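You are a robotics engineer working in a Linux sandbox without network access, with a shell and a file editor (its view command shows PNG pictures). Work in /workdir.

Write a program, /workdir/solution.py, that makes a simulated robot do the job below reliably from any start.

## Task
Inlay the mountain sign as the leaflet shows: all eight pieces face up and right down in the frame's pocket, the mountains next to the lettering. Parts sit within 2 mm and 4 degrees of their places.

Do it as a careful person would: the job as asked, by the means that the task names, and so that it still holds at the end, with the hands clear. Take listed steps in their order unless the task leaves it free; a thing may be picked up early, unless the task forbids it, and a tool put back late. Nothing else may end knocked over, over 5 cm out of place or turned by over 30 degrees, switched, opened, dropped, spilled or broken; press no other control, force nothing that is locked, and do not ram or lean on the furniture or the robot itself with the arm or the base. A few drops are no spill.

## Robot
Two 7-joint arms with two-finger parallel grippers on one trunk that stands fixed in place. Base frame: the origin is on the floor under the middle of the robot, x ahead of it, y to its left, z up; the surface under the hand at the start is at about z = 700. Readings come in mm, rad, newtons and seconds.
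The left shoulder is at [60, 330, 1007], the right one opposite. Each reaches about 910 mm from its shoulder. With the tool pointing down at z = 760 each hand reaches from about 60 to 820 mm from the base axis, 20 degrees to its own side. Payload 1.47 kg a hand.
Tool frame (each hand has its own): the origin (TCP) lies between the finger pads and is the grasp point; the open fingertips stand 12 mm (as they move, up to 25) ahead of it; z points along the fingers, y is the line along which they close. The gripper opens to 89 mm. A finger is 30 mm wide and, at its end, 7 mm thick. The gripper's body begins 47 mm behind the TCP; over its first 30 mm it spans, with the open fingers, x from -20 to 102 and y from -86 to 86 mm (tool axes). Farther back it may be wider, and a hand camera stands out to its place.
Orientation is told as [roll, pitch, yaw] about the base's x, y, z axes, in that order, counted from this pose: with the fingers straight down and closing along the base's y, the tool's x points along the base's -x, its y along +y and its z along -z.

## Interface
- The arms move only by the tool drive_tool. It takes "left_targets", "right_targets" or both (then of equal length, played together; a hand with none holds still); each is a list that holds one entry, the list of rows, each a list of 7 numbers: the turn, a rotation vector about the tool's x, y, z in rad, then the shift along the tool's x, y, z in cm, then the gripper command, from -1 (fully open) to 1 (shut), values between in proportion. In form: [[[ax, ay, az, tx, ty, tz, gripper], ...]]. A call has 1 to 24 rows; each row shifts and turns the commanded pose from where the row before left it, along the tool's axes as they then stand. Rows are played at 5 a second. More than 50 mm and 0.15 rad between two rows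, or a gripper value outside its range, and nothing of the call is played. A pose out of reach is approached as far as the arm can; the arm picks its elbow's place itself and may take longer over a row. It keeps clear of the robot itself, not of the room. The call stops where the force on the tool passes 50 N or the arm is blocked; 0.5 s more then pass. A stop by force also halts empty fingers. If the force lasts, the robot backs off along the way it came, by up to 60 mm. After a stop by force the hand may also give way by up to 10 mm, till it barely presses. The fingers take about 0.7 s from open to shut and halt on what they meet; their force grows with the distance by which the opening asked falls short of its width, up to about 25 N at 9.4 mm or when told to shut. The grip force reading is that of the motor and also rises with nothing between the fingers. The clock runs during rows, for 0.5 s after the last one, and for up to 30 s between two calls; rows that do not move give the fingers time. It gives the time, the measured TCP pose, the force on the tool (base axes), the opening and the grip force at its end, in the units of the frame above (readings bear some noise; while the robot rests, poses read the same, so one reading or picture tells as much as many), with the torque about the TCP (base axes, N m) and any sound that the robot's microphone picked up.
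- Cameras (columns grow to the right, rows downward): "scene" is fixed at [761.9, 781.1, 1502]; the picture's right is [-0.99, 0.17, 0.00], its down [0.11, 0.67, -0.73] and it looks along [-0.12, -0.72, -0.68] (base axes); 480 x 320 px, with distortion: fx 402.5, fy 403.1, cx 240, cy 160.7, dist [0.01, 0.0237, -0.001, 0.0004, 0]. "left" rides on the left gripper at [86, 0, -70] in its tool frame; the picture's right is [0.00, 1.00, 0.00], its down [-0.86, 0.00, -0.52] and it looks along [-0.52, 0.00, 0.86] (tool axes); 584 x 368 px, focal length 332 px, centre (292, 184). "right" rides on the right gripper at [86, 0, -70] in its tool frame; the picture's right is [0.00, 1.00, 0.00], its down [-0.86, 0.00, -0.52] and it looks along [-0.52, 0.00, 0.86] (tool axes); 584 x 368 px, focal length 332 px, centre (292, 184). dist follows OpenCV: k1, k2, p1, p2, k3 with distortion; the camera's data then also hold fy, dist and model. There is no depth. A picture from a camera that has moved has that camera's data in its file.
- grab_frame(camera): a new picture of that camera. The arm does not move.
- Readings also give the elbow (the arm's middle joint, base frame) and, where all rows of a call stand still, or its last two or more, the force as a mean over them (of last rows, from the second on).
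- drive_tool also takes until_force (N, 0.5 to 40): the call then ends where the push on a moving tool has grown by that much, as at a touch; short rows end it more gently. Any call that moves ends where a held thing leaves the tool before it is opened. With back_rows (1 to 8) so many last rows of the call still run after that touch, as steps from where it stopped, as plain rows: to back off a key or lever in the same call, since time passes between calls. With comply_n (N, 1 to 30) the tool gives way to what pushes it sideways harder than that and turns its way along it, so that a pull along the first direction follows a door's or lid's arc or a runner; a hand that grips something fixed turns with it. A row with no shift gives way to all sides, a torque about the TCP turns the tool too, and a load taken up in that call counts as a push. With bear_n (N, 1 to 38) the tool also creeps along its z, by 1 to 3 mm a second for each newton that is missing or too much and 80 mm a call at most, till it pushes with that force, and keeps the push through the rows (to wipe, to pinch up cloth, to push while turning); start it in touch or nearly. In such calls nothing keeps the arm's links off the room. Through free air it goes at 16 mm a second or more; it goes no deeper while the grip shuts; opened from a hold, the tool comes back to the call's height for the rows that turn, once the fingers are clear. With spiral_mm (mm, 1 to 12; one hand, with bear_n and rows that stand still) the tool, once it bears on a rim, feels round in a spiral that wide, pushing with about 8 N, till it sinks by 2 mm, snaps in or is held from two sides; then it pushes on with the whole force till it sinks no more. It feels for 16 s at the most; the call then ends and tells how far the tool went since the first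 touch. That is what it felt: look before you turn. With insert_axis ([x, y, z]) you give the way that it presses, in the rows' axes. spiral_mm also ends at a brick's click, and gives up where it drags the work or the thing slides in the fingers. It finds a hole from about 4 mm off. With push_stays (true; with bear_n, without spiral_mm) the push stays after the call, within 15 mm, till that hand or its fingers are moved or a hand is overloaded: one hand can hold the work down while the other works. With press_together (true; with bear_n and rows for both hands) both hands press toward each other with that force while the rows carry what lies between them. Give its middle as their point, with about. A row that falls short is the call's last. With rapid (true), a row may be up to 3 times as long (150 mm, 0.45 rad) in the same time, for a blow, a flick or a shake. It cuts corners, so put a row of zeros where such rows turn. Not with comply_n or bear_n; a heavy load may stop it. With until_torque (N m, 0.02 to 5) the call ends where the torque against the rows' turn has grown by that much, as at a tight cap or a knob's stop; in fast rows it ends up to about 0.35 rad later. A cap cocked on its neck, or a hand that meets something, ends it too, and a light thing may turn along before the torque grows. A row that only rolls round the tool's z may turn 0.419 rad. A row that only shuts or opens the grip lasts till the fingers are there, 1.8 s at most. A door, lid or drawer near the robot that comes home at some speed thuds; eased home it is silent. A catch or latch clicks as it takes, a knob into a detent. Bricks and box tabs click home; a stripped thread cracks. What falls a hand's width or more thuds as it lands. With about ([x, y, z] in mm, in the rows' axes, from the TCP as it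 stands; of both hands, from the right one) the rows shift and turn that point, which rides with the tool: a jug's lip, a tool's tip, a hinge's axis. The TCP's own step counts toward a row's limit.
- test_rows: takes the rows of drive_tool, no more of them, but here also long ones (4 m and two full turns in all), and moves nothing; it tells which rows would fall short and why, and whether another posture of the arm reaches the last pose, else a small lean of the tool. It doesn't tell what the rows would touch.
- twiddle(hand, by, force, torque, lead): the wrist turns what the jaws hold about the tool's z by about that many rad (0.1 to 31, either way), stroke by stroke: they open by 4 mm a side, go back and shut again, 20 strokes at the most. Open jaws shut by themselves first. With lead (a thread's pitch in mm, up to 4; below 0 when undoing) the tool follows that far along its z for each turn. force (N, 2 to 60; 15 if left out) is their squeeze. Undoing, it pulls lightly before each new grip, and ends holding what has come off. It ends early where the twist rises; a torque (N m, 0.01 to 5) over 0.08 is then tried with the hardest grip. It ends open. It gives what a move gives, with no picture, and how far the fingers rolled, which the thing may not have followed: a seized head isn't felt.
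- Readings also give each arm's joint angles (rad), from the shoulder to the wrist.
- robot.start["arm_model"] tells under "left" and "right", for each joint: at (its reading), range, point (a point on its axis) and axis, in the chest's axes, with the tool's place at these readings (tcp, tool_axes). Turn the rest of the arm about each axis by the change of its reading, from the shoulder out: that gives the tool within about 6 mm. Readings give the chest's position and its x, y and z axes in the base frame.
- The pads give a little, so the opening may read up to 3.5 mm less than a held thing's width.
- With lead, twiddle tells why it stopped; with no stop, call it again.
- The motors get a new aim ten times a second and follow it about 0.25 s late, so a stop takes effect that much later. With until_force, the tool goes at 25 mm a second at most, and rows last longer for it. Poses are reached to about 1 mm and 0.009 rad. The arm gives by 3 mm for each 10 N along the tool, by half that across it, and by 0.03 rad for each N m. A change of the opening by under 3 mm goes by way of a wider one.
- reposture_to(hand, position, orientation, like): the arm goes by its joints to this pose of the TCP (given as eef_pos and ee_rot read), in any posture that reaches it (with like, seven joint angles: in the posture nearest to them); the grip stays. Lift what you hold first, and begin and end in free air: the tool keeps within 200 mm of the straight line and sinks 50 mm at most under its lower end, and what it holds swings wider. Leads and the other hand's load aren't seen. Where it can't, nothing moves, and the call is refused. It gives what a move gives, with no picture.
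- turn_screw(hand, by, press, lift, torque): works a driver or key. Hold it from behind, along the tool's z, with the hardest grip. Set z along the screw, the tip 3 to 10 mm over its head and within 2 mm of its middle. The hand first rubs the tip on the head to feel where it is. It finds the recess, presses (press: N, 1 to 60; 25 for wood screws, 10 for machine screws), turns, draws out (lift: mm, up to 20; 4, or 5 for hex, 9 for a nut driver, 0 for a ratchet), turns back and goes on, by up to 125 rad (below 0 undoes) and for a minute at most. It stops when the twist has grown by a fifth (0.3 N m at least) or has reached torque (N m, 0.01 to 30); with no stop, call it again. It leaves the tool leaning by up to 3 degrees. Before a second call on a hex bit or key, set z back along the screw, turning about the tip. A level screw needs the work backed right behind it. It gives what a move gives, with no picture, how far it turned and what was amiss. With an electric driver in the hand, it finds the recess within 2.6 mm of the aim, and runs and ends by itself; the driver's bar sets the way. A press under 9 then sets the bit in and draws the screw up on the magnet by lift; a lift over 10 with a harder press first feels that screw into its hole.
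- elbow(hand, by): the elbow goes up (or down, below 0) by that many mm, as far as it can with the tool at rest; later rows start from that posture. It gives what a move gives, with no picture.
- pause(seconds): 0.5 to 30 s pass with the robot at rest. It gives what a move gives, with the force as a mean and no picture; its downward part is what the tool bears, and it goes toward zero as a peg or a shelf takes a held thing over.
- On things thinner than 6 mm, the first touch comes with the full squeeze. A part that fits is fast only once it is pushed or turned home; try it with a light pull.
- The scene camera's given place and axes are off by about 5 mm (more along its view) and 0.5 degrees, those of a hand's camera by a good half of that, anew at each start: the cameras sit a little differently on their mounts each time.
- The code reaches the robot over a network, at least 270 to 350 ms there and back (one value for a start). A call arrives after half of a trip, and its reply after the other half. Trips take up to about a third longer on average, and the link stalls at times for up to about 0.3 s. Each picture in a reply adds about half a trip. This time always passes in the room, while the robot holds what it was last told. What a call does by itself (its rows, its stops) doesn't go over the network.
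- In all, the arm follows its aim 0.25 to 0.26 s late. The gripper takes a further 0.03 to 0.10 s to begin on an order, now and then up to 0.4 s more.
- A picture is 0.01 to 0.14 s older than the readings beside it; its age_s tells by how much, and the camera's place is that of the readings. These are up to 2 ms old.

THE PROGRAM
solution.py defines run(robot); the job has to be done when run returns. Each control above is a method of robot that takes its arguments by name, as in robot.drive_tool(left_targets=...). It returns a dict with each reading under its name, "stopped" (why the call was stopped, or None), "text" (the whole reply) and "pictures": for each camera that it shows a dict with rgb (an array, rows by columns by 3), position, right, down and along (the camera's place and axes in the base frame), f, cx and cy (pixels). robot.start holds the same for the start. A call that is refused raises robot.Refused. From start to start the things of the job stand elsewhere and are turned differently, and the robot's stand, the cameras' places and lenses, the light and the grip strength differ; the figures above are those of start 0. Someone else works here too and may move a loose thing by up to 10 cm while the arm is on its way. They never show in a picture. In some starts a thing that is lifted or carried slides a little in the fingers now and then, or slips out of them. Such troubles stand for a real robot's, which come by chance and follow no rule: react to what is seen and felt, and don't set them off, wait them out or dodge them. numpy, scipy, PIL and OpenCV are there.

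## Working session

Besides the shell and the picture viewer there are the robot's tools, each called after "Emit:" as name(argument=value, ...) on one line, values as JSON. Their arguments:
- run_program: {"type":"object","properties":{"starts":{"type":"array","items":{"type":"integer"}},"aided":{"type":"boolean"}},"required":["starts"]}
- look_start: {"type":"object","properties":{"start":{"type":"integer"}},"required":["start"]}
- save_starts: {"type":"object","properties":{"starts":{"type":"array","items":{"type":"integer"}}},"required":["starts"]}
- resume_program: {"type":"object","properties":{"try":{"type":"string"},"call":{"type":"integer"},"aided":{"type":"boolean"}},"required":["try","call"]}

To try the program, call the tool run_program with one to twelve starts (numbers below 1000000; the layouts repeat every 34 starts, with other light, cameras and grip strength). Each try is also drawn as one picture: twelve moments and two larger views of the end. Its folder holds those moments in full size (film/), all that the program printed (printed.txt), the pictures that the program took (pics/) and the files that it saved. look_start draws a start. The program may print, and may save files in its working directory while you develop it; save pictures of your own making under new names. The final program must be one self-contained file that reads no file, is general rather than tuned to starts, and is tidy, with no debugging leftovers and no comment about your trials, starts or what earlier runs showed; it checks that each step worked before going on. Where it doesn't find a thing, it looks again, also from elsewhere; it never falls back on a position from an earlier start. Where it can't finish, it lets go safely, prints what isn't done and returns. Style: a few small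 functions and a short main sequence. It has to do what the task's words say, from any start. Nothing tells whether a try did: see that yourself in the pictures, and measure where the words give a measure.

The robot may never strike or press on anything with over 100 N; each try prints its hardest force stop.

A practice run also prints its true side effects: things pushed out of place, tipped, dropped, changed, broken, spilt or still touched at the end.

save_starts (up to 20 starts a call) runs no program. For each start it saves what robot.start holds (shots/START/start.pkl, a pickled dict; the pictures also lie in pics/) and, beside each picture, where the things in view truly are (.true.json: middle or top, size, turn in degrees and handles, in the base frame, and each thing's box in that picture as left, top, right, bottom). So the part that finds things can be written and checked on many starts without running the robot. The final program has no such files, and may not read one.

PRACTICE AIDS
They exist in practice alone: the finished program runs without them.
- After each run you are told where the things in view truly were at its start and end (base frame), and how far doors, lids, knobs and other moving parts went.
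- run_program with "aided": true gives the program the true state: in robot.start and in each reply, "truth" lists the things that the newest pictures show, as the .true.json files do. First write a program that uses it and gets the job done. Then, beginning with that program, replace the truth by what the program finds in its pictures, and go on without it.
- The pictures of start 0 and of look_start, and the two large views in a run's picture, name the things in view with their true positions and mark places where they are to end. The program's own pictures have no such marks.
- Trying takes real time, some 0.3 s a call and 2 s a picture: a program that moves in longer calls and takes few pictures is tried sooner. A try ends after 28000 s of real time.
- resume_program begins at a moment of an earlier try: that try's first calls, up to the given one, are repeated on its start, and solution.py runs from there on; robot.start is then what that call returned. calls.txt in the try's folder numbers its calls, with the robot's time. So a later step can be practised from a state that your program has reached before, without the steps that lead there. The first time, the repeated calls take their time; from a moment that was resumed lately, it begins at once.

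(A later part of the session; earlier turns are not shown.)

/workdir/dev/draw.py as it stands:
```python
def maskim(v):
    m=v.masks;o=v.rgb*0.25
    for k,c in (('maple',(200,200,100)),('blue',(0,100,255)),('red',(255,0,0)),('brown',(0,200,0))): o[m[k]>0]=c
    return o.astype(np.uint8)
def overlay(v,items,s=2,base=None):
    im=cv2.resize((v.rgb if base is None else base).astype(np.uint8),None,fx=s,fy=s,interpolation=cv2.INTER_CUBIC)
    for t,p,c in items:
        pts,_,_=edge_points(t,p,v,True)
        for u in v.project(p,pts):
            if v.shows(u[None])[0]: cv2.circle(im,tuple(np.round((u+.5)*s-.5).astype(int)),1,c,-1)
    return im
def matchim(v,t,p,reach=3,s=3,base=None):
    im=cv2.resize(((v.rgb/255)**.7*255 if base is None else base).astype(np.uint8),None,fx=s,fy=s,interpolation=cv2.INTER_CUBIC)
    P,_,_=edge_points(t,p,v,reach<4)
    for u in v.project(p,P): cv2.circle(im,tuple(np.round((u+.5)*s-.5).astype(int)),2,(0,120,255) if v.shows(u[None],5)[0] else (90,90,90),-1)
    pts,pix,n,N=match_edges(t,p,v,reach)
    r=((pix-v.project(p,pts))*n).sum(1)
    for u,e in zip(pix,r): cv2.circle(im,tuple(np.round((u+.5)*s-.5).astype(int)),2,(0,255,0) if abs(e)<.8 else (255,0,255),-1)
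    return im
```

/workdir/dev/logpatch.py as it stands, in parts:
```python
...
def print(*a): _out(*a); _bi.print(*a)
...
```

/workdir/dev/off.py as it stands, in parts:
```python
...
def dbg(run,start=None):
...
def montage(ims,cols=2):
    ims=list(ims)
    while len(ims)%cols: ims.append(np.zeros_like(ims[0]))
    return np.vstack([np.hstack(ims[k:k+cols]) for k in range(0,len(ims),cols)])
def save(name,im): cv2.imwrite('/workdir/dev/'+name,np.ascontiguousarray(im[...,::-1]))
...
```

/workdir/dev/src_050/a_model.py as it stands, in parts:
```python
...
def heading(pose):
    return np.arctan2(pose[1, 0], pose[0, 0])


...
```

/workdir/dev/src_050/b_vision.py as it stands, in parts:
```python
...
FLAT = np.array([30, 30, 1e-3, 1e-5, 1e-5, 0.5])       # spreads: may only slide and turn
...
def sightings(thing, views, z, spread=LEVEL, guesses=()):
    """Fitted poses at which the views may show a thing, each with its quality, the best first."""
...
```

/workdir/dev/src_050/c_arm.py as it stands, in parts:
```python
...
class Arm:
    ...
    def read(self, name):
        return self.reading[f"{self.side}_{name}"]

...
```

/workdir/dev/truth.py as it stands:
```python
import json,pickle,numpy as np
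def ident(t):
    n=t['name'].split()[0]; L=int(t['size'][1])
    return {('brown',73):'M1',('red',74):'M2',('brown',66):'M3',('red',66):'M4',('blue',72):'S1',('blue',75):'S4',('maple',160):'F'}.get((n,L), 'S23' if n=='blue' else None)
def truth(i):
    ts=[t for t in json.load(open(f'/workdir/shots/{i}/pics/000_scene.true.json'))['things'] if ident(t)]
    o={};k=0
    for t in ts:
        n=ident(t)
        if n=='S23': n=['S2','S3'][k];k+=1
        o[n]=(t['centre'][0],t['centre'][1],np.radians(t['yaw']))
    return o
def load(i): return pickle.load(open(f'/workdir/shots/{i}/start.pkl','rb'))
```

```bash
cd /workdir && cat dev/off.py; cat dev/ed.py; cat dev/t58.py | head -40; cat dev/logpatch.py; ls runs/050_start159/pics | sed -n 1,400p | grep -E "^2(0|1|2|7|8)" | grep png
```

```text
import sys,time,pickle,json,glob; sys.path.insert(0,'/workdir/dev')
from truth import *
exec(''.join(open(f).read() for f in sorted(glob.glob('/workdir/src/[a-f]_*.py'))))
exec(open('/workdir/dev/draw.py').read())
np.set_printoptions(precision=2,suppress=True,linewidth=200)
def log(*a): print(*a)
class R:
    def __init__(s,i): s.start=load(i)
def dbg(run,start=None):
    d=pickle.load(open(f'/workdir/runs/{run}/dbg.pkl','rb'))
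    i=int(run.split('start')[-1])
    b=Bench(R(i%34 if i%34<24 else 0))
    V=[]
    for v in d['views']:
        a=b.arms[v['side']=='right']; a.given_mount=v['given']; a.mount=v['mount']; a.white=v['white']
    for v in d['views']:
        a=b.arms[v['side']=='right']
        a.reading=dict(a.reading); a.reading[a.side+'_finger_gap']=v.get('gap',0)
        a.reading[a.side+'_eef_pos']=v.get('pos',(camera_pose(v['pic'])@inverse(v['given']))[:3,3])
        V.append(View(a,dict(v['pic'],rgb=cv2.imdecode(v['jpg'],1)))); V[-1].n=v['n']
    for t,p in zip([b.frame,*b.pieces],d['poses']): t.pose=p
    b.others=d.get('others',np.zeros((0,3))); b.ground=d['ground']; b.refresh()
    return b,V,d
def montage(ims,cols=2):
    ims=list(ims)
    while len(ims)%cols: ims.append(np.zeros_like(ims[0]))
    return np.vstack([np.hstack(ims[k:k+cols]) for k in range(0,len(ims),cols)])
def save(name,im): cv2.imwrite('/workdir/dev/'+name,np.ascontiguousarray(im[...,::-1]))
def topmap(b,extra=()):
    s=1.4; im=np.full((1120,1120,3),255,np.uint8)
    def px(p): return (int((400-p[1])*s),int((1100-p[0])*s))
    for g in range(-400,1200,100):
        cv2.line(im,px((g,-500)),px((g,500)),(230,230,230)); cv2.line(im,px((0,g)),px((1200,g)),(230,230,230))
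        cv2.putText(im,str(g),px((g,395)),0,.4,(0,0,0)); cv2.putText(im,str(g),px((310,g)),0,.4,(0,0,0))
    P=b.points[np.argsort(b.points[:,2])]
    for p in P:
        c=cv2.applyColorMap(np.uint8([[np.clip(np.sqrt(max(0,p[2]-700)/280)*255,0,255)]]),cv2.COLORMAP_JET)[0,0][::-1]
        cv2.circle(im,px(p),1,tuple(map(int,c)),-1)
    for t in [b.frame,*b.pieces]:
        if t.pose is not None: cv2.polylines(im,[np.array([px(p) for p in apply(t.pose,at_height(t.outline,0))])],True,(0,0,0))
    for poly,c in extra: cv2.polylines(im,[np.array([px(p) for p in poly])],True,c)
    return im
def scatter(P,xr,yr,s=2.5,C=None,polys=()):
    im=np.full((int((yr[1]-yr[0])*s),int((xr[1]-xr[0])*s),3),255,np.uint8)
    px=lambda p:(int((p[0]-xr[0])*s),int((yr[1]-p[1])*s))
    for g in range(-2000,2000,20):
        c=(200,200,200) if g%100==0 else (238,238,238)
        cv2.line(im,px((g,yr[0])),px((g,yr[1])),c); cv2.line(im,px((xr[0],g)),px((xr[1],g)),c)
        if g%100==0: cv2.putText(im,str(g),px((g,yr[0]+2)),0,.4,(0,0,0)); cv2.putText(im,str(g),px((xr[0],g)),0,.4,(0,0,0))
    for k,p in enumerate(P): cv2.circle(im,px(p),1,(0,0,200) if C is None else tuple(map(int,C[k])),-1)
    for poly,c in polys: cv2.polylines(im,[np.array([px(p) for p in poly])],True,c)
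    return im
def edit(p, pairs):
    p='/workdir/src/'+p; s=open(p).read()
    for a,b in pairs:
        assert s.count(a)==1,(p,s.count(a),a)
        s=s.replace(a,b)
    open(p,'w').write(s)
def between(p,a,b):
    s=open('/workdir/src/'+p).read(); i=s.index(a); return s[i:s.index(b,i)]
exec(open('/workdir/dev/off.py').read())
b=Bench(R(0)); a=b.arms[1]; a.reading=dict(a.reading); a.reading['right_joint angles']=[2.58,-.16,-2.36,1.72,-.12,1.31,-2.90]
p=parking(a); print(f"YAW={heading(p@tool(0))};ROLL={a.posture(p)[1]}")
import pickle as _pk, builtins as _bi
_LOG=[]
def _out(*a): _LOG.append(' '.join(map(str,a)))
def print(*a): _out(*a); _bi.print(*a)
np.set_printoptions(precision=2,suppress=True,linewidth=200)
def _fmt(x):
    if isinstance(x,str): return x[:70]
    if isinstance(x,np.ndarray) and x.shape==(4,4):
        r=rotvec(x)
        if abs(x[2,2])>.5 and x[2,2]>0: return f"<{x[0,3]:.1f} {x[1,3]:.1f} {x[2,3]:.1f} yaw {np.degrees(heading(x)):.1f} tilt {np.degrees(x[2,0]):.1f},{np.degrees(x[2,1]):.1f}>"
        return f"<{x[0,3]:.1f} {x[1,3]:.1f} {x[2,3]:.1f} az {np.degrees(np.arctan2(-x[1,0],-x[0,0])):.1f} z {x[0,2]:.2f},{x[1,2]:.2f}>"
    if isinstance(x,(float,np.floating)): return f"{x:.2f}"
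    if isinstance(x,(list,tuple)): return '['+' '.join(map(_fmt,x))+']'
    return str(x)
_S={'n':0,'clock':0,'views':[]}
def log(*a): _out(f"[{_S['n']} {_S['clock']:.0f}s]",*map(_fmt,a))
class _Proxy:
    def __init__(s,r): s._r=r; s.start=r.start; s.Refused=r.Refused
    def __getattr__(s,k):
        f=getattr(s._r,k)
        def g(**kw):
            _S['n']+=1; r=f(**kw); _S['clock']=r.get('clock',_S['clock'])
            if k=='test_rows' and 'short' in r['text']: _out('  test:',r['text'][:300])
            if r.get('stopped') and 'as much as was asked' not in r['stopped']: _out('  STOP',r['stopped'][:200])
            return r
        return g
_look=Arm.look
def _look2(self):
    pic=self.robot.grab_frame(camera=self.side)["pictures"][self.side]
    if not self.calibrated: self.white=table_white(pic['rgb'].astype(np.float32))
    _S['views'].append(dict(n=_S['n'],side=self.side,pic={k:v for k,v in pic.items() if k!='rgb'},jpg=cv2.imencode('.png',pic['rgb'])[1],given=self.given_mount,mount=self.mount,white=self.white,gap=self.read("finger_gap"),pos=self.read("eef_pos"),rot=self.read("ee_rot")))
    return View(self,pic)
Arm.look=_look2
_follow=Arm.follow
def _follow2(self,poses,**o):
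    if o: log('TIGHT')
    try: _follow(self,poses,**o)
    finally:
        if len(poses)>6:
            s,r,_,_=self.posture(self.pose)
            log('  at',self.side,self.pose,f'stretch {s:.0f} roll {r:.2f}/{self.roll:.2f} q',np.round(self.read('joint angles'),1))
Arm.follow=_follow2
_track=track
def track(thing,pose,view,*a,**k):
    r=None
    try:
        r=_track(thing,pose,view,*a,**k); return r
    finally: _S.setdefault('tracks',[]).append((len(_S['views'])-1,thing.name,pose,r))
_watch=watch
def watch(arm):
    piece=arm.load; g=piece.grasp; ok=False
    try:
        v=_watch(arm); ok=True; return v
    finally: _S.setdefault('tracks',[]).append((len(_S['views'])-1,piece.name,arm.pose@inverse(g),piece.pose if ok else None))
_run=run
_Bench=Bench
class Bench(_Bench):
    def __init__(s,r): _Bench.__init__(s,r); _S['bench']=s
def run(robot):
    try: _run(_Proxy(robot))
    finally:
        b=_S.get('bench'); open('log.txt','w').write('\n'.join(_LOG)+'\n')
        _pk.dump(dict(views=_S['views'],others=b.others,tracks=_S.get('tracks'),poses=[t.pose for t in [b.frame,*b.pieces]],ground=b.ground),open('dbg.pkl','wb'))
202_left.png
208_left.png
210_left.png
213_left.png
276_right.png
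278_right.png
285_right.png
287_right.png
```

```bash
cd /workdir && sed -n 1,512p src/b_vision.py
```

```text
# ---------------------------------------------------------------- seeing

def camera_pose(picture):
    pose = shift(*picture["position"])
    axes = np.array([picture["right"], picture["down"], picture["along"]]).T
    pose[:3, :3] = Rotation.from_matrix(axes).as_matrix()
    return pose


def table_white(rgb):
    """The table's colour: the commonest tint among these pixels, the bright ones counting most."""
    colours = rgb.reshape(-1, 3) + 1.0
    tints, bins = np.log(colours[:, ::2] / colours[:, 1:2]), np.linspace(-0.5, 0.5, 51)
    counts = np.histogram2d(*tints.T, bins, weights=colours.min(1) ** 3)[0]
    peak = np.unravel_index(cv2.GaussianBlur(counts, (0, 0), 1).argmax(), counts.shape)
    own = colours[np.abs(tints - bins[list(peak)] - 0.01).max(1) < 0.05]
    return np.median(own[own[:, 1] >= np.median(own[:, 1]) - 5], axis=0)


def colour_masks(rgb, white):
    r, g, b = np.moveaxis((cv2.GaussianBlur(rgb, (0, 0), 0.7) + 3) / white, 2, 0)
    warm, yellow, bright = np.log(r / g), np.log(g / b), np.maximum(r, b)
    masks = {
        "blue": ((warm + yellow < -0.36) & (bright > 0.2)) | ((yellow > 0.65) & (warm < 0.4)),
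        "red": warm > 0.56,
        "brown": (warm - 0.6 * yellow > 0.09) & (warm > 0.16) & (warm < 0.56) & (bright < 0.9),
        "maple": (warm + yellow > 0.15) & (yellow > 0.06) & (yellow < 0.45)
                 & (warm - 0.6 * yellow < 0.09) & (bright > 0.4),
    }
    return {name: mask.astype(np.float32) for name, mask in masks.items()}


def sample(image, pixels):
    return map_coordinates(image, [pixels[..., 1], pixels[..., 0]], order=1, mode="nearest")


class Relief:
    """The heights of the table and of flat things on it, drawn a little lean in 1 mm cells."""
    CORNER = np.array([0, -800])

    def __init__(self, things, level):
        self.things = things
        heights = np.full((1600, 1200), level, np.float32)
        for thing in things:
            tops = [(thing.outline, thing.height)]
            if isinstance(thing, Frame):
                tops.append((rectangle(*POCKET), FLOOR))
            for outline, z in tops if slant(thing.pose) < 0.1 else []:
                top = apply(thing.pose, at_height(outline, z))
                cells = np.round(top[:, :2] - self.CORNER).astype(np.int32)
                cv2.fillConvexPoly(heights, cells, top[:, 2].min())
        heights = cv2.morphologyEx(heights, cv2.MORPH_CLOSE, np.ones((3, 3), np.uint8))
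        self.heights = cv2.erode(heights, np.ones((5, 5), np.uint8))

    def depth(self, points):
        """How far points lie under the surface."""
        x, y = np.moveaxis(np.round(points[..., :2] - self.CORNER).astype(int), -1, 0)
        return self.heights[y.clip(0, 1599), x.clip(0, 1199)] - points[..., 2]

    def covers(self, points, eye):
        sight = unit(eye - points)
        return np.any([self.depth(points + way * sight) > 1.5 for way in (2, 7, 13, 21, 32)], 0)


class View:
    """A picture from a hand camera, with the pose that the hand had."""

    def __init__(self, arm, picture):
        self.arm = arm
        self.rgb = picture["rgb"].astype(np.float32)
        self.hand = camera_pose(picture) @ inverse(arm.given_mount)
        self.hand[:3, 3] = arm.read("eef_pos")      # the place that the moves are counted from
        self.focal = picture["f"]
        self.centre = np.array([picture["cx"], picture["cy"]]) - 0.5
        self.size = np.array(self.rgb.shape[1::-1])
        self.relief = None
        self.hidden = np.zeros(self.rgb.shape[:2], np.uint8)
        for box, side in itertools.product(hand_boxes(arm.read("finger_gap"))[:3], (1, -1)):
            self.hide(self.hand, np.array(list(itertools.product(*box.T))) * [1, side, 1], 1)

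    def masks(self):
        return colour_masks(self.rgb, self.arm.white)

    def hide(self, pose, corners, margin):
        hull = cv2.convexHull(np.round(self.project(pose, corners)).astype(np.int32))
        cv2.fillConvexPoly(self.hidden, hull, 1)
        cv2.polylines(self.hidden, [hull], True, 1, 2 * margin)

    def behind(self, things, points=np.zeros((0, 3))):
        """The same view without the parts that these things, and those at these points, cover."""
        view = copy.copy(self)
        view.hidden = self.hidden.copy()
        for thing in things:
            view.hide(thing.pose, thing.corners, 4)
        seen = apply(inverse(self.camera), points)
        seen = seen[(seen[:, 2] > 15) & (np.linalg.norm(seen, axis=1) < 250)]
        for (column, row), depth in zip(self.pixels(seen).astype(int).tolist(), seen[:, 2]):
            cv2.circle(view.hidden, (column, row), int(6 * self.focal / depth), 1, -1)
        return view

    def among(self, relief):
        """The same view without the points that lie behind this relief."""
        view = copy.copy(self)
        view.relief = relief
        return view

    @property
    def camera(self):
        return self.hand @ self.arm.mount

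    def pixels(self, seen):
        """Pixels of points given in the camera's axes."""
        return seen[:, :2] / np.maximum(seen[:, 2:], 5) * self.focal + self.centre

    def project(self, pose, points):
        return self.pixels(apply(inverse(self.camera) @ pose, points))

    def rays(self, pixels):
        return np.c_[(pixels - self.centre) / self.focal, np.ones(len(pixels))]

    def point_at(self, pixel, z):
        """Where a pixel's ray comes down to a height, or None."""
        camera = self.camera
        ray = camera[:3, :3] @ self.rays(np.array([pixel]))[0]
        return camera[:3, 3] + ray * (z - camera[2, 3]) / ray[2] if ray[2] < -0.2 else None

    def shows(self, pixels, margin=0):
        inside = ((pixels >= margin) & (pixels <= self.size - 1 - margin)).all(axis=-1)
        return inside & (sample(self.hidden, pixels) == 0)


def balance(frame, views):
    """Take a camera's white from what its views show of the table round the frame."""
    ring = np.mgrid[-240:241:6, -240:241:6, 0:1].reshape(3, -1).T
    ring = ring[(np.abs(ring[:, :2]) > frame.outline.max(0) + 25).any(1)]
    colours = []
    for view in views:
        pixels = view.project(frame.pose, ring)
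        columns, rows = pixels[view.shows(pixels)].astype(int).T
        colours.append(view.rgb[rows, columns])
    views[0].arm.white = table_white(np.concatenate(colours))


def edge_points(thing, pose, view, inner):
    """Points on a thing's outline in a view, and on its inner edges if asked.

    Returns them with their edges' directions and the normals away from the thing's colour.
    """
    eye = (inverse(pose) @ view.camera)[:3, 3]
    found = []
    for edges, is_lip in ((thing.edges, False), (thing.lips if inner else [], True)):
        for a, b, one, other in edges:
            sight, along = unit(eye - (a + b) / 2), unit(b - a)
            least, most = sorted([one @ sight, other @ sight])
            out = unit(np.cross(along, sight))
            out *= np.sign(out @ (one + other if least <= 0 else other))
            if most < 0.05:
                continue
            if is_lip:
                offset = 0
            elif least <= 0:
                offset = thing.rounding * out
            elif inner and least > 0.12 and not thing.lips:
                offset = thing.rounding * unit(one + other)
            else:
                continue
            length = np.linalg.norm(np.diff(view.project(pose, np.array([a, b])), axis=0))
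            steps = np.linspace(0, 1, int(np.clip(length / 8, 2, 24)) + 2)[1:-1, None]
            points = a + steps * (b - a) + offset
            found += [(p, along, out) for p in points[~thing.snowy(points)]]
    found = np.array(found).reshape(-1, 3, 3)
    if view.relief:
        found = found[~view.relief.covers(apply(pose, found[:, 0]), view.camera[:3, 3])]
    return np.moveaxis(found[view.shows(view.project(pose, found[:, 0]), 5)], 1, 0)


def match_edges(thing, pose, view, reach):
    """Look across each edge for its place in the picture: by colour if far, by contrast if near.

    Returns the matched points, their pixels and normals, and how many points were looked for.
    """
    near = reach < 5
    points, along, out = edge_points(thing, pose, view, near)
    pixels = view.project(pose, points)
    tangent = unit(view.project(pose, points + along) - pixels)
    normal = tangent[:, ::-1] * [1, -1]
    normal *= np.sign(((view.project(pose, points + out) - pixels) * normal).sum(1))[:, None]
    offsets = np.arange(-reach - 3, reach + 3.1, 0.5)
    grid = (pixels[:, None, None] + offsets[:, None, None] * normal[:, None, None]
            + np.arange(-3, 4, 1.5)[:, None] * tangent[:, None, None])
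    if near:
        rgb = np.stack([sample(view.rgb[..., c], grid).mean(2) for c in range(3)], axis=-1)
        energy = gaussian_filter1d(np.square(np.gradient(rgb, axis=1)).sum(2), 1.6, axis=1)
        strength = np.sqrt(energy[:, 6:-6]) / 2
    else:
        own = sample(view.masks[thing.colour], grid).mean(2)
        strength = own[:, 3:-9] + own[:, 1:-11] - own[:, 9:-3] - own[:, 11:-1]
    offsets, index = offsets[6:-6], np.arange(len(points))
    best = (strength * (1 - 0.3 * (offsets / reach) ** 2)).argmax(1).clip(1, len(offsets) - 2)
    low, peak, high = (strength[index, best + k] for k in (-1, 0, 1))
    fine = (0.5 * (low - high) / np.minimum(low - 2 * peak + high, -1e-6)).clip(-1, 1)
    matched = pixels + normal * (offsets[best] + 0.5 * fine)[:, None]
    return points[peak > 1], matched[peak > 1], normal[peak > 1], len(points)


def solve(residuals, x, spread, scale):
    """Robust Gauss-Newton steps from x, held back by the spread expected of each unknown."""
    stiffness = np.diag(1 / np.square(spread))
    for softness in (4, 2, 1, 1):
        now = residuals(x)
        slope = np.array([residuals(x + 1e-4 * e) - now for e in np.eye(len(x))]).T / 1e-4
        weight = 1 / (1 + (now / (scale * softness)) ** 2) ** 2 / (2 * scale) ** 2
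        x = x - np.linalg.solve((slope.T * weight) @ slope + stiffness,
                                (slope.T * weight) @ now + stiffness @ x)
    return x


FLAT = np.array([30, 30, 1e-3, 1e-5, 1e-5, 0.5])       # spreads: may only slide and turn
LEVEL = np.array([30, 30, 2, 1e-5, 1e-5, 0.5])         # may also lie higher or lower
SETTLED = np.array([30, 30, 0.1, 1e-5, 1e-5, 0.5])
FREE = np.array([30, 30, 20, 0.4, 0.4, 0.5])
MOUNT = np.array([3, 3, 3, 0.007, 0.007, 0.007])


def fit(thing, start, views, spread=FLAT, reaches=(12, 6, 3, 2), mount=False, axes=np.eye(4),
        within=0.8):
    """Fit a thing's edges to the views, with the camera's mount too if asked.

    The spreads count along the given axes, which ride with the thing. Returns the pose and
    the share of the edge points that lie within so many pixels of an edge in the pictures.
    """
    arm, spread = views[0].arm, np.r_[spread, MOUNT] if mount else spread
    x = np.zeros(len(spread))

    def place(x):
        if mount:
            arm.mount = arm.given_mount @ twist(x[6:])
        return start @ axes @ twist(x[:6]) @ inverse(axes)

    def residuals(x):
        pose = place(x)
        return np.concatenate([((view.project(pose, points) - pixels) * normal).sum(1)
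                               for view, (points, pixels, normal, _) in zip(views, matches)])

    for reach in reaches:
        matches = [match_edges(thing, place(x), view, reach) for view in views]
        x = solve(residuals, x, spread, reach / 4)
    return place(x), (np.abs(residuals(x)) < within).sum() / max(12, sum(m[3] for m in matches))


def stencil(thing, pose, view):
    """Weights that add up a colour mask to 1 where the thing lies so, and their corner pixel."""
    hull = cv2.convexHull(view.project(pose, thing.corners).astype(np.float32))[:, 0]
    border = max(2, int(0.1 * np.sqrt(cv2.contourArea(hull))))
    corner = np.floor(hull.min(0)).astype(int) - border
    body = np.zeros((np.ceil(hull.max(0)).astype(int) - corner + border + 1)[::-1], np.uint8)
    cv2.fillConvexPoly(body, np.round((hull - corner) * 8).astype(np.int32), 1, shift=3)
    ring = cv2.dilate(body, np.ones((2 * border + 1,) * 2, np.uint8)) - body
    if isinstance(thing, Frame):
        pocket = view.project(pose, at_height(rectangle(*POCKET), RIM))
        cv2.fillConvexPoly(body, np.round(pocket - corner).astype(np.int32), 0)
    elif thing.peak is not None:
        snow = view.project(pose, np.r_[thing.face[thing.snowy(thing.face)], [thing.peak]])
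        cv2.fillConvexPoly(body, cv2.convexHull(np.round(snow - corner).astype(np.int32)), 0)
    return (body / body.sum() - ring / ring.sum()).astype(np.float32), corner


def window(image, corner, size):
    """A part of an image, filled up with zeros beyond its borders."""
    move = np.array([[1, 0, -corner[0]], [0, 1, -corner[1]]], float)
    return cv2.warpAffine(image, move, tuple(int(n) for n in size), flags=cv2.INTER_NEAREST)


def likeness(thing, pose, view):
    """How well the patch of the thing's colour has its outline: 1 at best."""
    middle = apply(inverse(view.camera) @ pose, np.zeros((1, 3)))
    if middle[0, 2] < 60 or np.abs(view.pixels(middle) - view.centre).max() > view.centre[0]:
        return 0.0
    weights, corner = stencil(thing, pose, view)
    return float((window(view.masks[thing.colour], corner, weights.shape[::-1]) * weights).sum())


def candidates(thing, view, z):
    """Rough poses of a thing lying flat, the best few for each patch of its colour."""
    mask = view.masks[thing.colour]
    patches = cv2.morphologyEx(mask, cv2.MORPH_OPEN, np.ones((5, 5), np.uint8)).astype(np.uint8)
    _, _, stats, middles = cv2.connectedComponentsWithStats(patches)
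    for (_, _, w, h, area), middle in zip(stats[1:], middles[1:]):
        spot = view.point_at(middle, z + thing.height / 2)
        if spot is None or np.hypot(*spot[:2]) > 1100:
            continue
        place = shift(spot[0], spot[1], z)
        expected = (stencil(thing, place, view)[0] > 0).sum()
        if not 0.4 * expected < area < 5 * expected:
            continue
        found = []
        for yaw in around(36):
            weights, corner = stencil(thing, place @ turn(z=yaw), view)
            slack = np.array([w, h]) // 2
            part = window(mask, corner - slack, weights.shape[::-1] + 2 * slack)
            _, score, _, where = cv2.minMaxLoc(cv2.matchTemplate(part, weights, cv2.TM_CCORR))
            spot = view.point_at(middle + where - slack, z + thing.height / 2)
            if spot is not None and score > 0.45:
                found.append((score, shift(spot[0], spot[1], z) @ turn(z=yaw)))
        kept = []
        for _, pose in sorted(found, key=lambda f: -f[0]):
            if len(kept) < 3 and not any(alike(pose, other, 20, 0.5) for other in kept):
                kept.append(pose)
        yield from kept


def painted(thing, pose, view):
    """Whether the frame's lettering or a mountain's snow shows where it belongs."""
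    if isinstance(thing, Frame):
        strip = np.mgrid[-67:-55:1.0, -70:70:1.0][::-1].reshape(2, -1).T
        grey = sample(view.rgb[..., 1], view.project(pose, at_height(strip, RIM))).reshape(12, -1)
        return np.median(np.abs(grey[:, 4:] - grey[:, :-4]).mean(0)) > 0.06 * grey.mean()
    if thing.peak is None:
        return True
    grey = sample(view.rgb[..., 1], view.project(pose, thing.face))
    snow = np.linalg.norm(thing.face - thing.peak, axis=1) < 13
    own = sample(view.masks[thing.colour], view.project(pose, thing.face[snow]))
    return own.mean() < 0.5 and np.median(grey[snow]) > 1.6 * np.median(grey[~snow])


def quality(thing, pose, views, support):
    """How sure a fit is, from 0 to 1."""
    if not any(painted(thing, pose, view) for view in views):
        return 0.0
    return (support + np.mean([likeness(thing, pose, view) for view in views])) / 2


def sightings(thing, views, z, spread=LEVEL, guesses=()):
    """Fitted poses at which the views may show a thing, each with its quality, the best first."""
    found = []
    for view in views:
        for pose in [*guesses, *candidates(thing, view, z)]:
            if any(alike(pose, other, 8, 0.2) for _, other in found):
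                continue
            pose, _ = fit(thing, pose, [view], reaches=(12, 6))
            shown = [v for v in views if v is view or v.shows(v.project(pose, thing.face)).all()]
            pose, support = fit(thing, pose, shown, spread, reaches=(6, 3, 2))
            found.append((quality(thing, pose, shown, support), pose))
    return sorted(found, key=lambda f: -f[0])


class Evidence:
    """What a view says for or against many poses of a piece at once."""

    def __init__(self, view, piece):
        self.view, self.piece = view, piece
        own = view.masks[piece.colour]
        self.own = cv2.morphologyEx(own, cv2.MORPH_CLOSE, np.ones((9, 9), np.uint8))
        known = [thing for thing in view.relief.things if thing.colour == piece.colour]
        self.unexplained = cv2.morphologyEx(own * (1 - view.behind(known).hidden), cv2.MORPH_OPEN,
                                            np.ones((3, 3), np.uint8))
        grey = cv2.GaussianBlur(np.log(view.rgb + 20) * 60 - 150, (0, 0), 0.7).clip(0, 255)
        edges = cv2.Canny(grey.astype(np.uint8), 8, 16, L2gradient=True) > 0
        dx, dy = (cv2.Sobel(grey, -1, *order) for order in ((1, 0), (0, 1)))
        across = np.arctan2(2 * (dx * dy).sum(2), (dx ** 2 - dy ** 2).sum(2))
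        layers = [edges & (np.cos(across - k * np.pi / 6) >= 0.85) for k in range(12)]
        self.distance = np.array([cv2.distanceTransform(np.uint8(~layer), cv2.DIST_L2, 3)
                                  for layer in layers])       # to edges of each direction

    def look_up(self, image, pixels, *layer):
        column, row = np.moveaxis(np.round(pixels).clip(0, self.view.size - 1).astype(int), -1, 0)
        return image[(*layer, row, column)]

    def project(self, points):
        return self.view.project(np.eye(4), points.reshape(-1, 3)).reshape(*points.shape[:-1], 2)

    def covered(self, points):
        return ((self.look_up(self.view.hidden, self.project(points)) > 0)
                | self.view.relief.covers(points, self.view.camera[:3, 3]))

    def votes(self, points):
        """For each point, above zero if it shows the piece's colour, below if it shows another."""
        pixels = self.project(points)
        votes = 2 * self.look_up(self.own, pixels) + self.look_up(self.unexplained, pixels) - 2
        return np.where(self.view.shows(pixels), votes, 0)

    def score(self, poses, blur):
        """High where edges lie on edges, the piece's colour is inside and none is left outside."""
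        piece, eye = self.piece, self.view.camera[:3, 3]
        a, b, one, other = np.moveaxis(np.array(piece.edges), 1, 0)
        sight = np.einsum("nji,nj->ni", poses[:, :3, :3], eye - poses[:, :3, 3])[:, None] - a
        facing = ((sight * one).sum(2) > 0) | ((sight * other).sum(2) > 0)
        start, end = apply_each(poses, a), apply_each(poses, b)
        way = self.project(end) - self.project(start)
        layer = np.round(np.arctan2(-way[..., 0], way[..., 1]) * 12 / np.pi).astype(int) % 12
        points = start + np.linspace(0.1, 0.9, 5)[:, None, None, None] * (end - start)
        weight = facing * np.linalg.norm(way, axis=2) * ~self.covered(points) / 5
        near = np.exp(-self.look_up(self.distance, self.project(points), layer) / blur)
        middle = piece.corners.mean(0)
        inner = apply_each(poses, middle + 0.75 * (piece.corners - middle))
        outer = apply_each(poses, middle + 1.3 * (np.r_[piece.corners, (a + b) / 2] - middle))
        filled = np.maximum(self.look_up(self.own, self.project(inner)), self.covered(inner))
        return ((near * weight).sum((0, 2)) / (weight.sum((0, 2)) + 40) + 0.5 * filled.mean(1)
                - 0.3 * self.look_up(self.unexplained, self.project(outer)).mean(1))

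    def gain(self, pose):
        """The share of the piece's outline that holds colour which nothing else explains."""
        hull = np.zeros(self.own.shape, np.uint8)
        corners = np.round(self.view.project(pose, self.piece.corners)).astype(np.int32)
        cv2.fillConvexPoly(hull, cv2.convexHull(corners), 1)
        return (self.unexplained * hull).sum() / max(1, hull.sum())


def scattered(random, count, distance, angles):
    poses = np.tile(np.eye(4), (count, 1, 1))
    poses[:, :3, :3] = Rotation.from_rotvec(random.normal(size=(count, 3)) * angles).as_matrix()
    poses[:, :3, 3] = random.normal(size=(count, 3)) * distance
    return poses


def plausibility(evidence, poses, blur):
    """The views' mean score for each pose, less if the piece would sink into something or float."""
    relief, piece = evidence[0].view.relief, evidence[0].piece
    sunk = relief.depth(apply_each(poses, piece.shell[::5])).max(1)
    return (np.mean([e.score(poses, blur) for e in evidence], axis=0)
            - np.maximum(np.maximum(sunk - blur, -sunk - 3 * blur), 0) / 30)


def best_poses(evidence, middles, tilts, random, count=6000):
    """Try many poses near these middles and tilts, and refine ever fewer of them, down to two."""
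    under = shift(z=-evidence[0].piece.height / 2)
    poses = (scattered(random, count, 0, [0, 0, 9]) @ scattered(random, count, 2, [0.25, 0.25, 0])
             @ random.choice(tilts, count))
    poses[:, :3, 3] += random.choice(middles, count)
    poses = poses[np.argsort(-plausibility(evidence, poses @ under, 6))[:60]]
    for size in np.geomspace(4, 0.6, 14):
        tried = poses @ scattered(random, 20 * len(poses), size, size / 25).reshape(20, -1, 4, 4)
        tried[0] = poses
        merit = plausibility(evidence, tried.reshape(-1, 4, 4) @ under, 1 + size).reshape(20, -1)
        order = np.argsort(-merit.max(0))[:int(0.85 * len(poses)) + 1]
        poses = tried[merit.argmax(0)[order], order]
    return list(poses[:2] @ under)


def locate(piece, views, spot, level, guesses):
    """The merit, edge support and pose of the best fit for a piece that lies anyhow near a spot."""
    def ranked(pose, spread, bonus=0.0):
        pose, support = fit(piece, pose, views, spread, (4, 3, 2))
        gain = np.mean([e.gain(pose) for e in evidence])
        return support + plausibility(evidence, pose[None], 1.5)[0] + gain + bonus, support, pose

    random, evidence = np.random.default_rng(0), [Evidence(view, piece) for view in views]
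    grid = np.mgrid[-130:130:4, -130:130:4, 8:62:4].reshape(3, -1).T + [*spot, level]
    middles = grid[(sum(e.votes(grid) for e in evidence) >= 2) & (views[0].relief.depth(grid) < -6)]
    face_up, face_down = [np.eye(4)], [turn(x=np.pi)]
    kinds = [face_up, face_up, face_down, tipped(piece, np.pi / 2), scattered(random, 6000, 0, 3)]
    loose = [ranked(pose, FREE) for tilts in (kinds if len(middles) >= 10 else [])
             for pose in best_poses(evidence, middles, tilts, random)]
    floors = [shift(*pose[:2, 3], z) @ turn(z=heading(pose)) for _, _, pose in loose
              for z in (level, level + FLOOR) if slant(pose) < 0.15 and abs(pose[2, 3] - z) < 5]
    found = loose + [ranked(pose, FLAT, bonus=0.2) for pose in guesses + floors]
    log("    rank", *[r[0] for r in sorted(found, key=lambda r: -r[0])[:4]])
    return max(found, key=lambda f: f[0], default=(0, 0, None))


def detail(view, coarse):
    """A view's brightness without what is coarser than so many pixels."""
    grey = 330 * np.sqrt(view.rgb.mean(2) / float(view.arm.white.mean()))
    return cv2.GaussianBlur(grey, (0, 0), 0.8) - cv2.GaussianBlur(grey, (0, 0), coarse)


def edge_image(image, least=15):
    grey = (128 + image / 2).clip(0, 255).astype(np.uint8)
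    return cv2.Canny(grey, least, 1.5 * least, L2gradient=True)


def stereo(first, others):
    """Points on sharp edges, in the first camera's axes, from a sweep over depths."""
    def near_edges(image):
        return cv2.blur(image, (7, 7))[rows, columns]

    lens = np.c_[np.eye(3, 2) * first.focal, [*first.centre, 1]]
    own = detail(first, 3)
    sharp = edge_image(detail(first, 30)) & cv2.dilate(edge_image(own), np.ones((2, 2), np.uint8))
    rows, columns = np.nonzero(sharp * (1 - cv2.dilate(first.hidden, np.ones((15, 15), np.uint8))))
    nearness = np.linspace(1 / 900, 1 / 170, 240)
    scores = np.ones((len(others), len(nearness), len(rows)), np.float32)
    for view, score in zip(others, scores):
        between, image = inverse(view.camera) @ first.camera, detail(view, 3)
        for k, near in enumerate(nearness):
            warp = lens @ (between[:3, :3] + np.outer(between[:3, 3], [0, 0, near])) @ inverse(lens)
            seen = cv2.warpPerspective(image, warp, own.shape[::-1],
                                       flags=cv2.INTER_LINEAR | cv2.WARP_INVERSE_MAP)
            score[k] = 2 * near_edges(seen * own) / (near_edges(seen ** 2 + own ** 2) + 1)
    worst, scores = scores.min(0), scores.mean(0)
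    best, index = scores.argmax(0).clip(1, len(nearness) - 2), np.arange(len(rows))
    low, peak, high = (scores[best + k, index] for k in (-1, 0, 1))
    rival = np.where(np.abs(np.arange(len(nearness))[:, None] - best) > 4, worst, -1).max(0)
    fine = (0.5 * (low - high) / np.minimum(low - 2 * peak + high, -1e-6)).clip(-1, 1)
    depth = 1 / (nearness[best] + fine * (nearness[1] - nearness[0]))
    sure = worst[best, index] > np.maximum(0.72, rival + 0.1)
    points = (first.rays(np.c_[columns, rows]) * depth[:, None])[sure]
    return points[cKDTree(points).query_ball_point(points, 8, return_length=True) >= 5]


def witnessed(points, views):
    """For each point, how many of the views show its place, and how many show an edge there."""
    counts = np.zeros((len(points), 2))
    for view in views:
        pixels = view.project(np.eye(4), points)
        distance = cv2.distanceTransform(255 - edge_image(detail(view, 30), 10), cv2.DIST_L2, 3)
        shown = view.shows(pixels, 5)
        counts += np.c_[shown, shown & (sample(distance, pixels) < 3)]
    return counts
```

```bash
cd /workdir && cat > dev/t60.py <<'E'
exec(open('/workdir/dev/off.py').read())
b,V,d=dbg('050_start159')
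print([v.n for v in V if 205<v.n<222])
vs=[v for v in V if 211<v.n<220]
P={p.name:p for p in b.pieces}
for n in ('blue sky piece 1','blue sky piece 4'):
    print(n,[(round(s,2),p[:2,3].round(0),round(np.degrees(heading(p)))) for s,p in sightings(P[n],vs,699.5,FLAT)])
save('a.png',montage([v.rgb.astype(np.uint8) for v in vs]))
E
python3 dev/t60.py
```

```text
[210, 213, 216, 219]
blue sky piece 1 [(np.float64(0.85), array([476.,  74.]), -132), (np.float64(0.84), array([476.,  74.]), -132), (np.float64(0.75), array([476.,  75.]), -132), (np.float64(0.72), array([630., 224.]), -132), (np.float64(0.68), array([637.,  89.]), -11), (np.float64(0.67), array([637.,  89.]), -12), (np.float64(0.58), array([639., 211.]), 60), (np.float64(0.58), array([630., 221.]), -122), (np.float64(0.56), array([638., 217.]), -83), (np.float64(0.56), array([638., 217.]), -83), (np.float64(0.55), array([630., 218.]), 51), (np.float64(0.54), array([643.,  94.]), 169), (np.float64(0.53), array([480.,  67.]), 4), (np.float64(0.52), array([640.,  97.]), -163), (np.float64(0.5), array([490.,  55.]), 49), (np.float64(0.47), array([634.,  99.]), -101)]
blue sky piece 4 [(np.float64(0.84), array([471.,  72.]), -131), (np.float64(0.7), array([637., 213.]), -131), (np.float64(0.7), array([637., 213.]), -131), (np.float64(0.69), array([639., 225.]), 137), (np.float64(0.66), array([472.,  73.]), -133), (np.float64(0.65), array([639., 225.]), 137), (np.float64(0.64), array([628., 209.]), -47), (np.float64(0.62), array([641.,  86.]), -11), (np.float64(0.57), array([639.,  98.]), 169), (np.float64(0.54), array([476.,  59.]), -41), (np.float64(0.53), array([624., 218.]), 101), (np.float64(0.53), array([483.,  67.]), 46), (np.float64(0.52), array([642.,  91.]), -60), (np.float64(0.42), array([487.,  64.]), 5)]
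```

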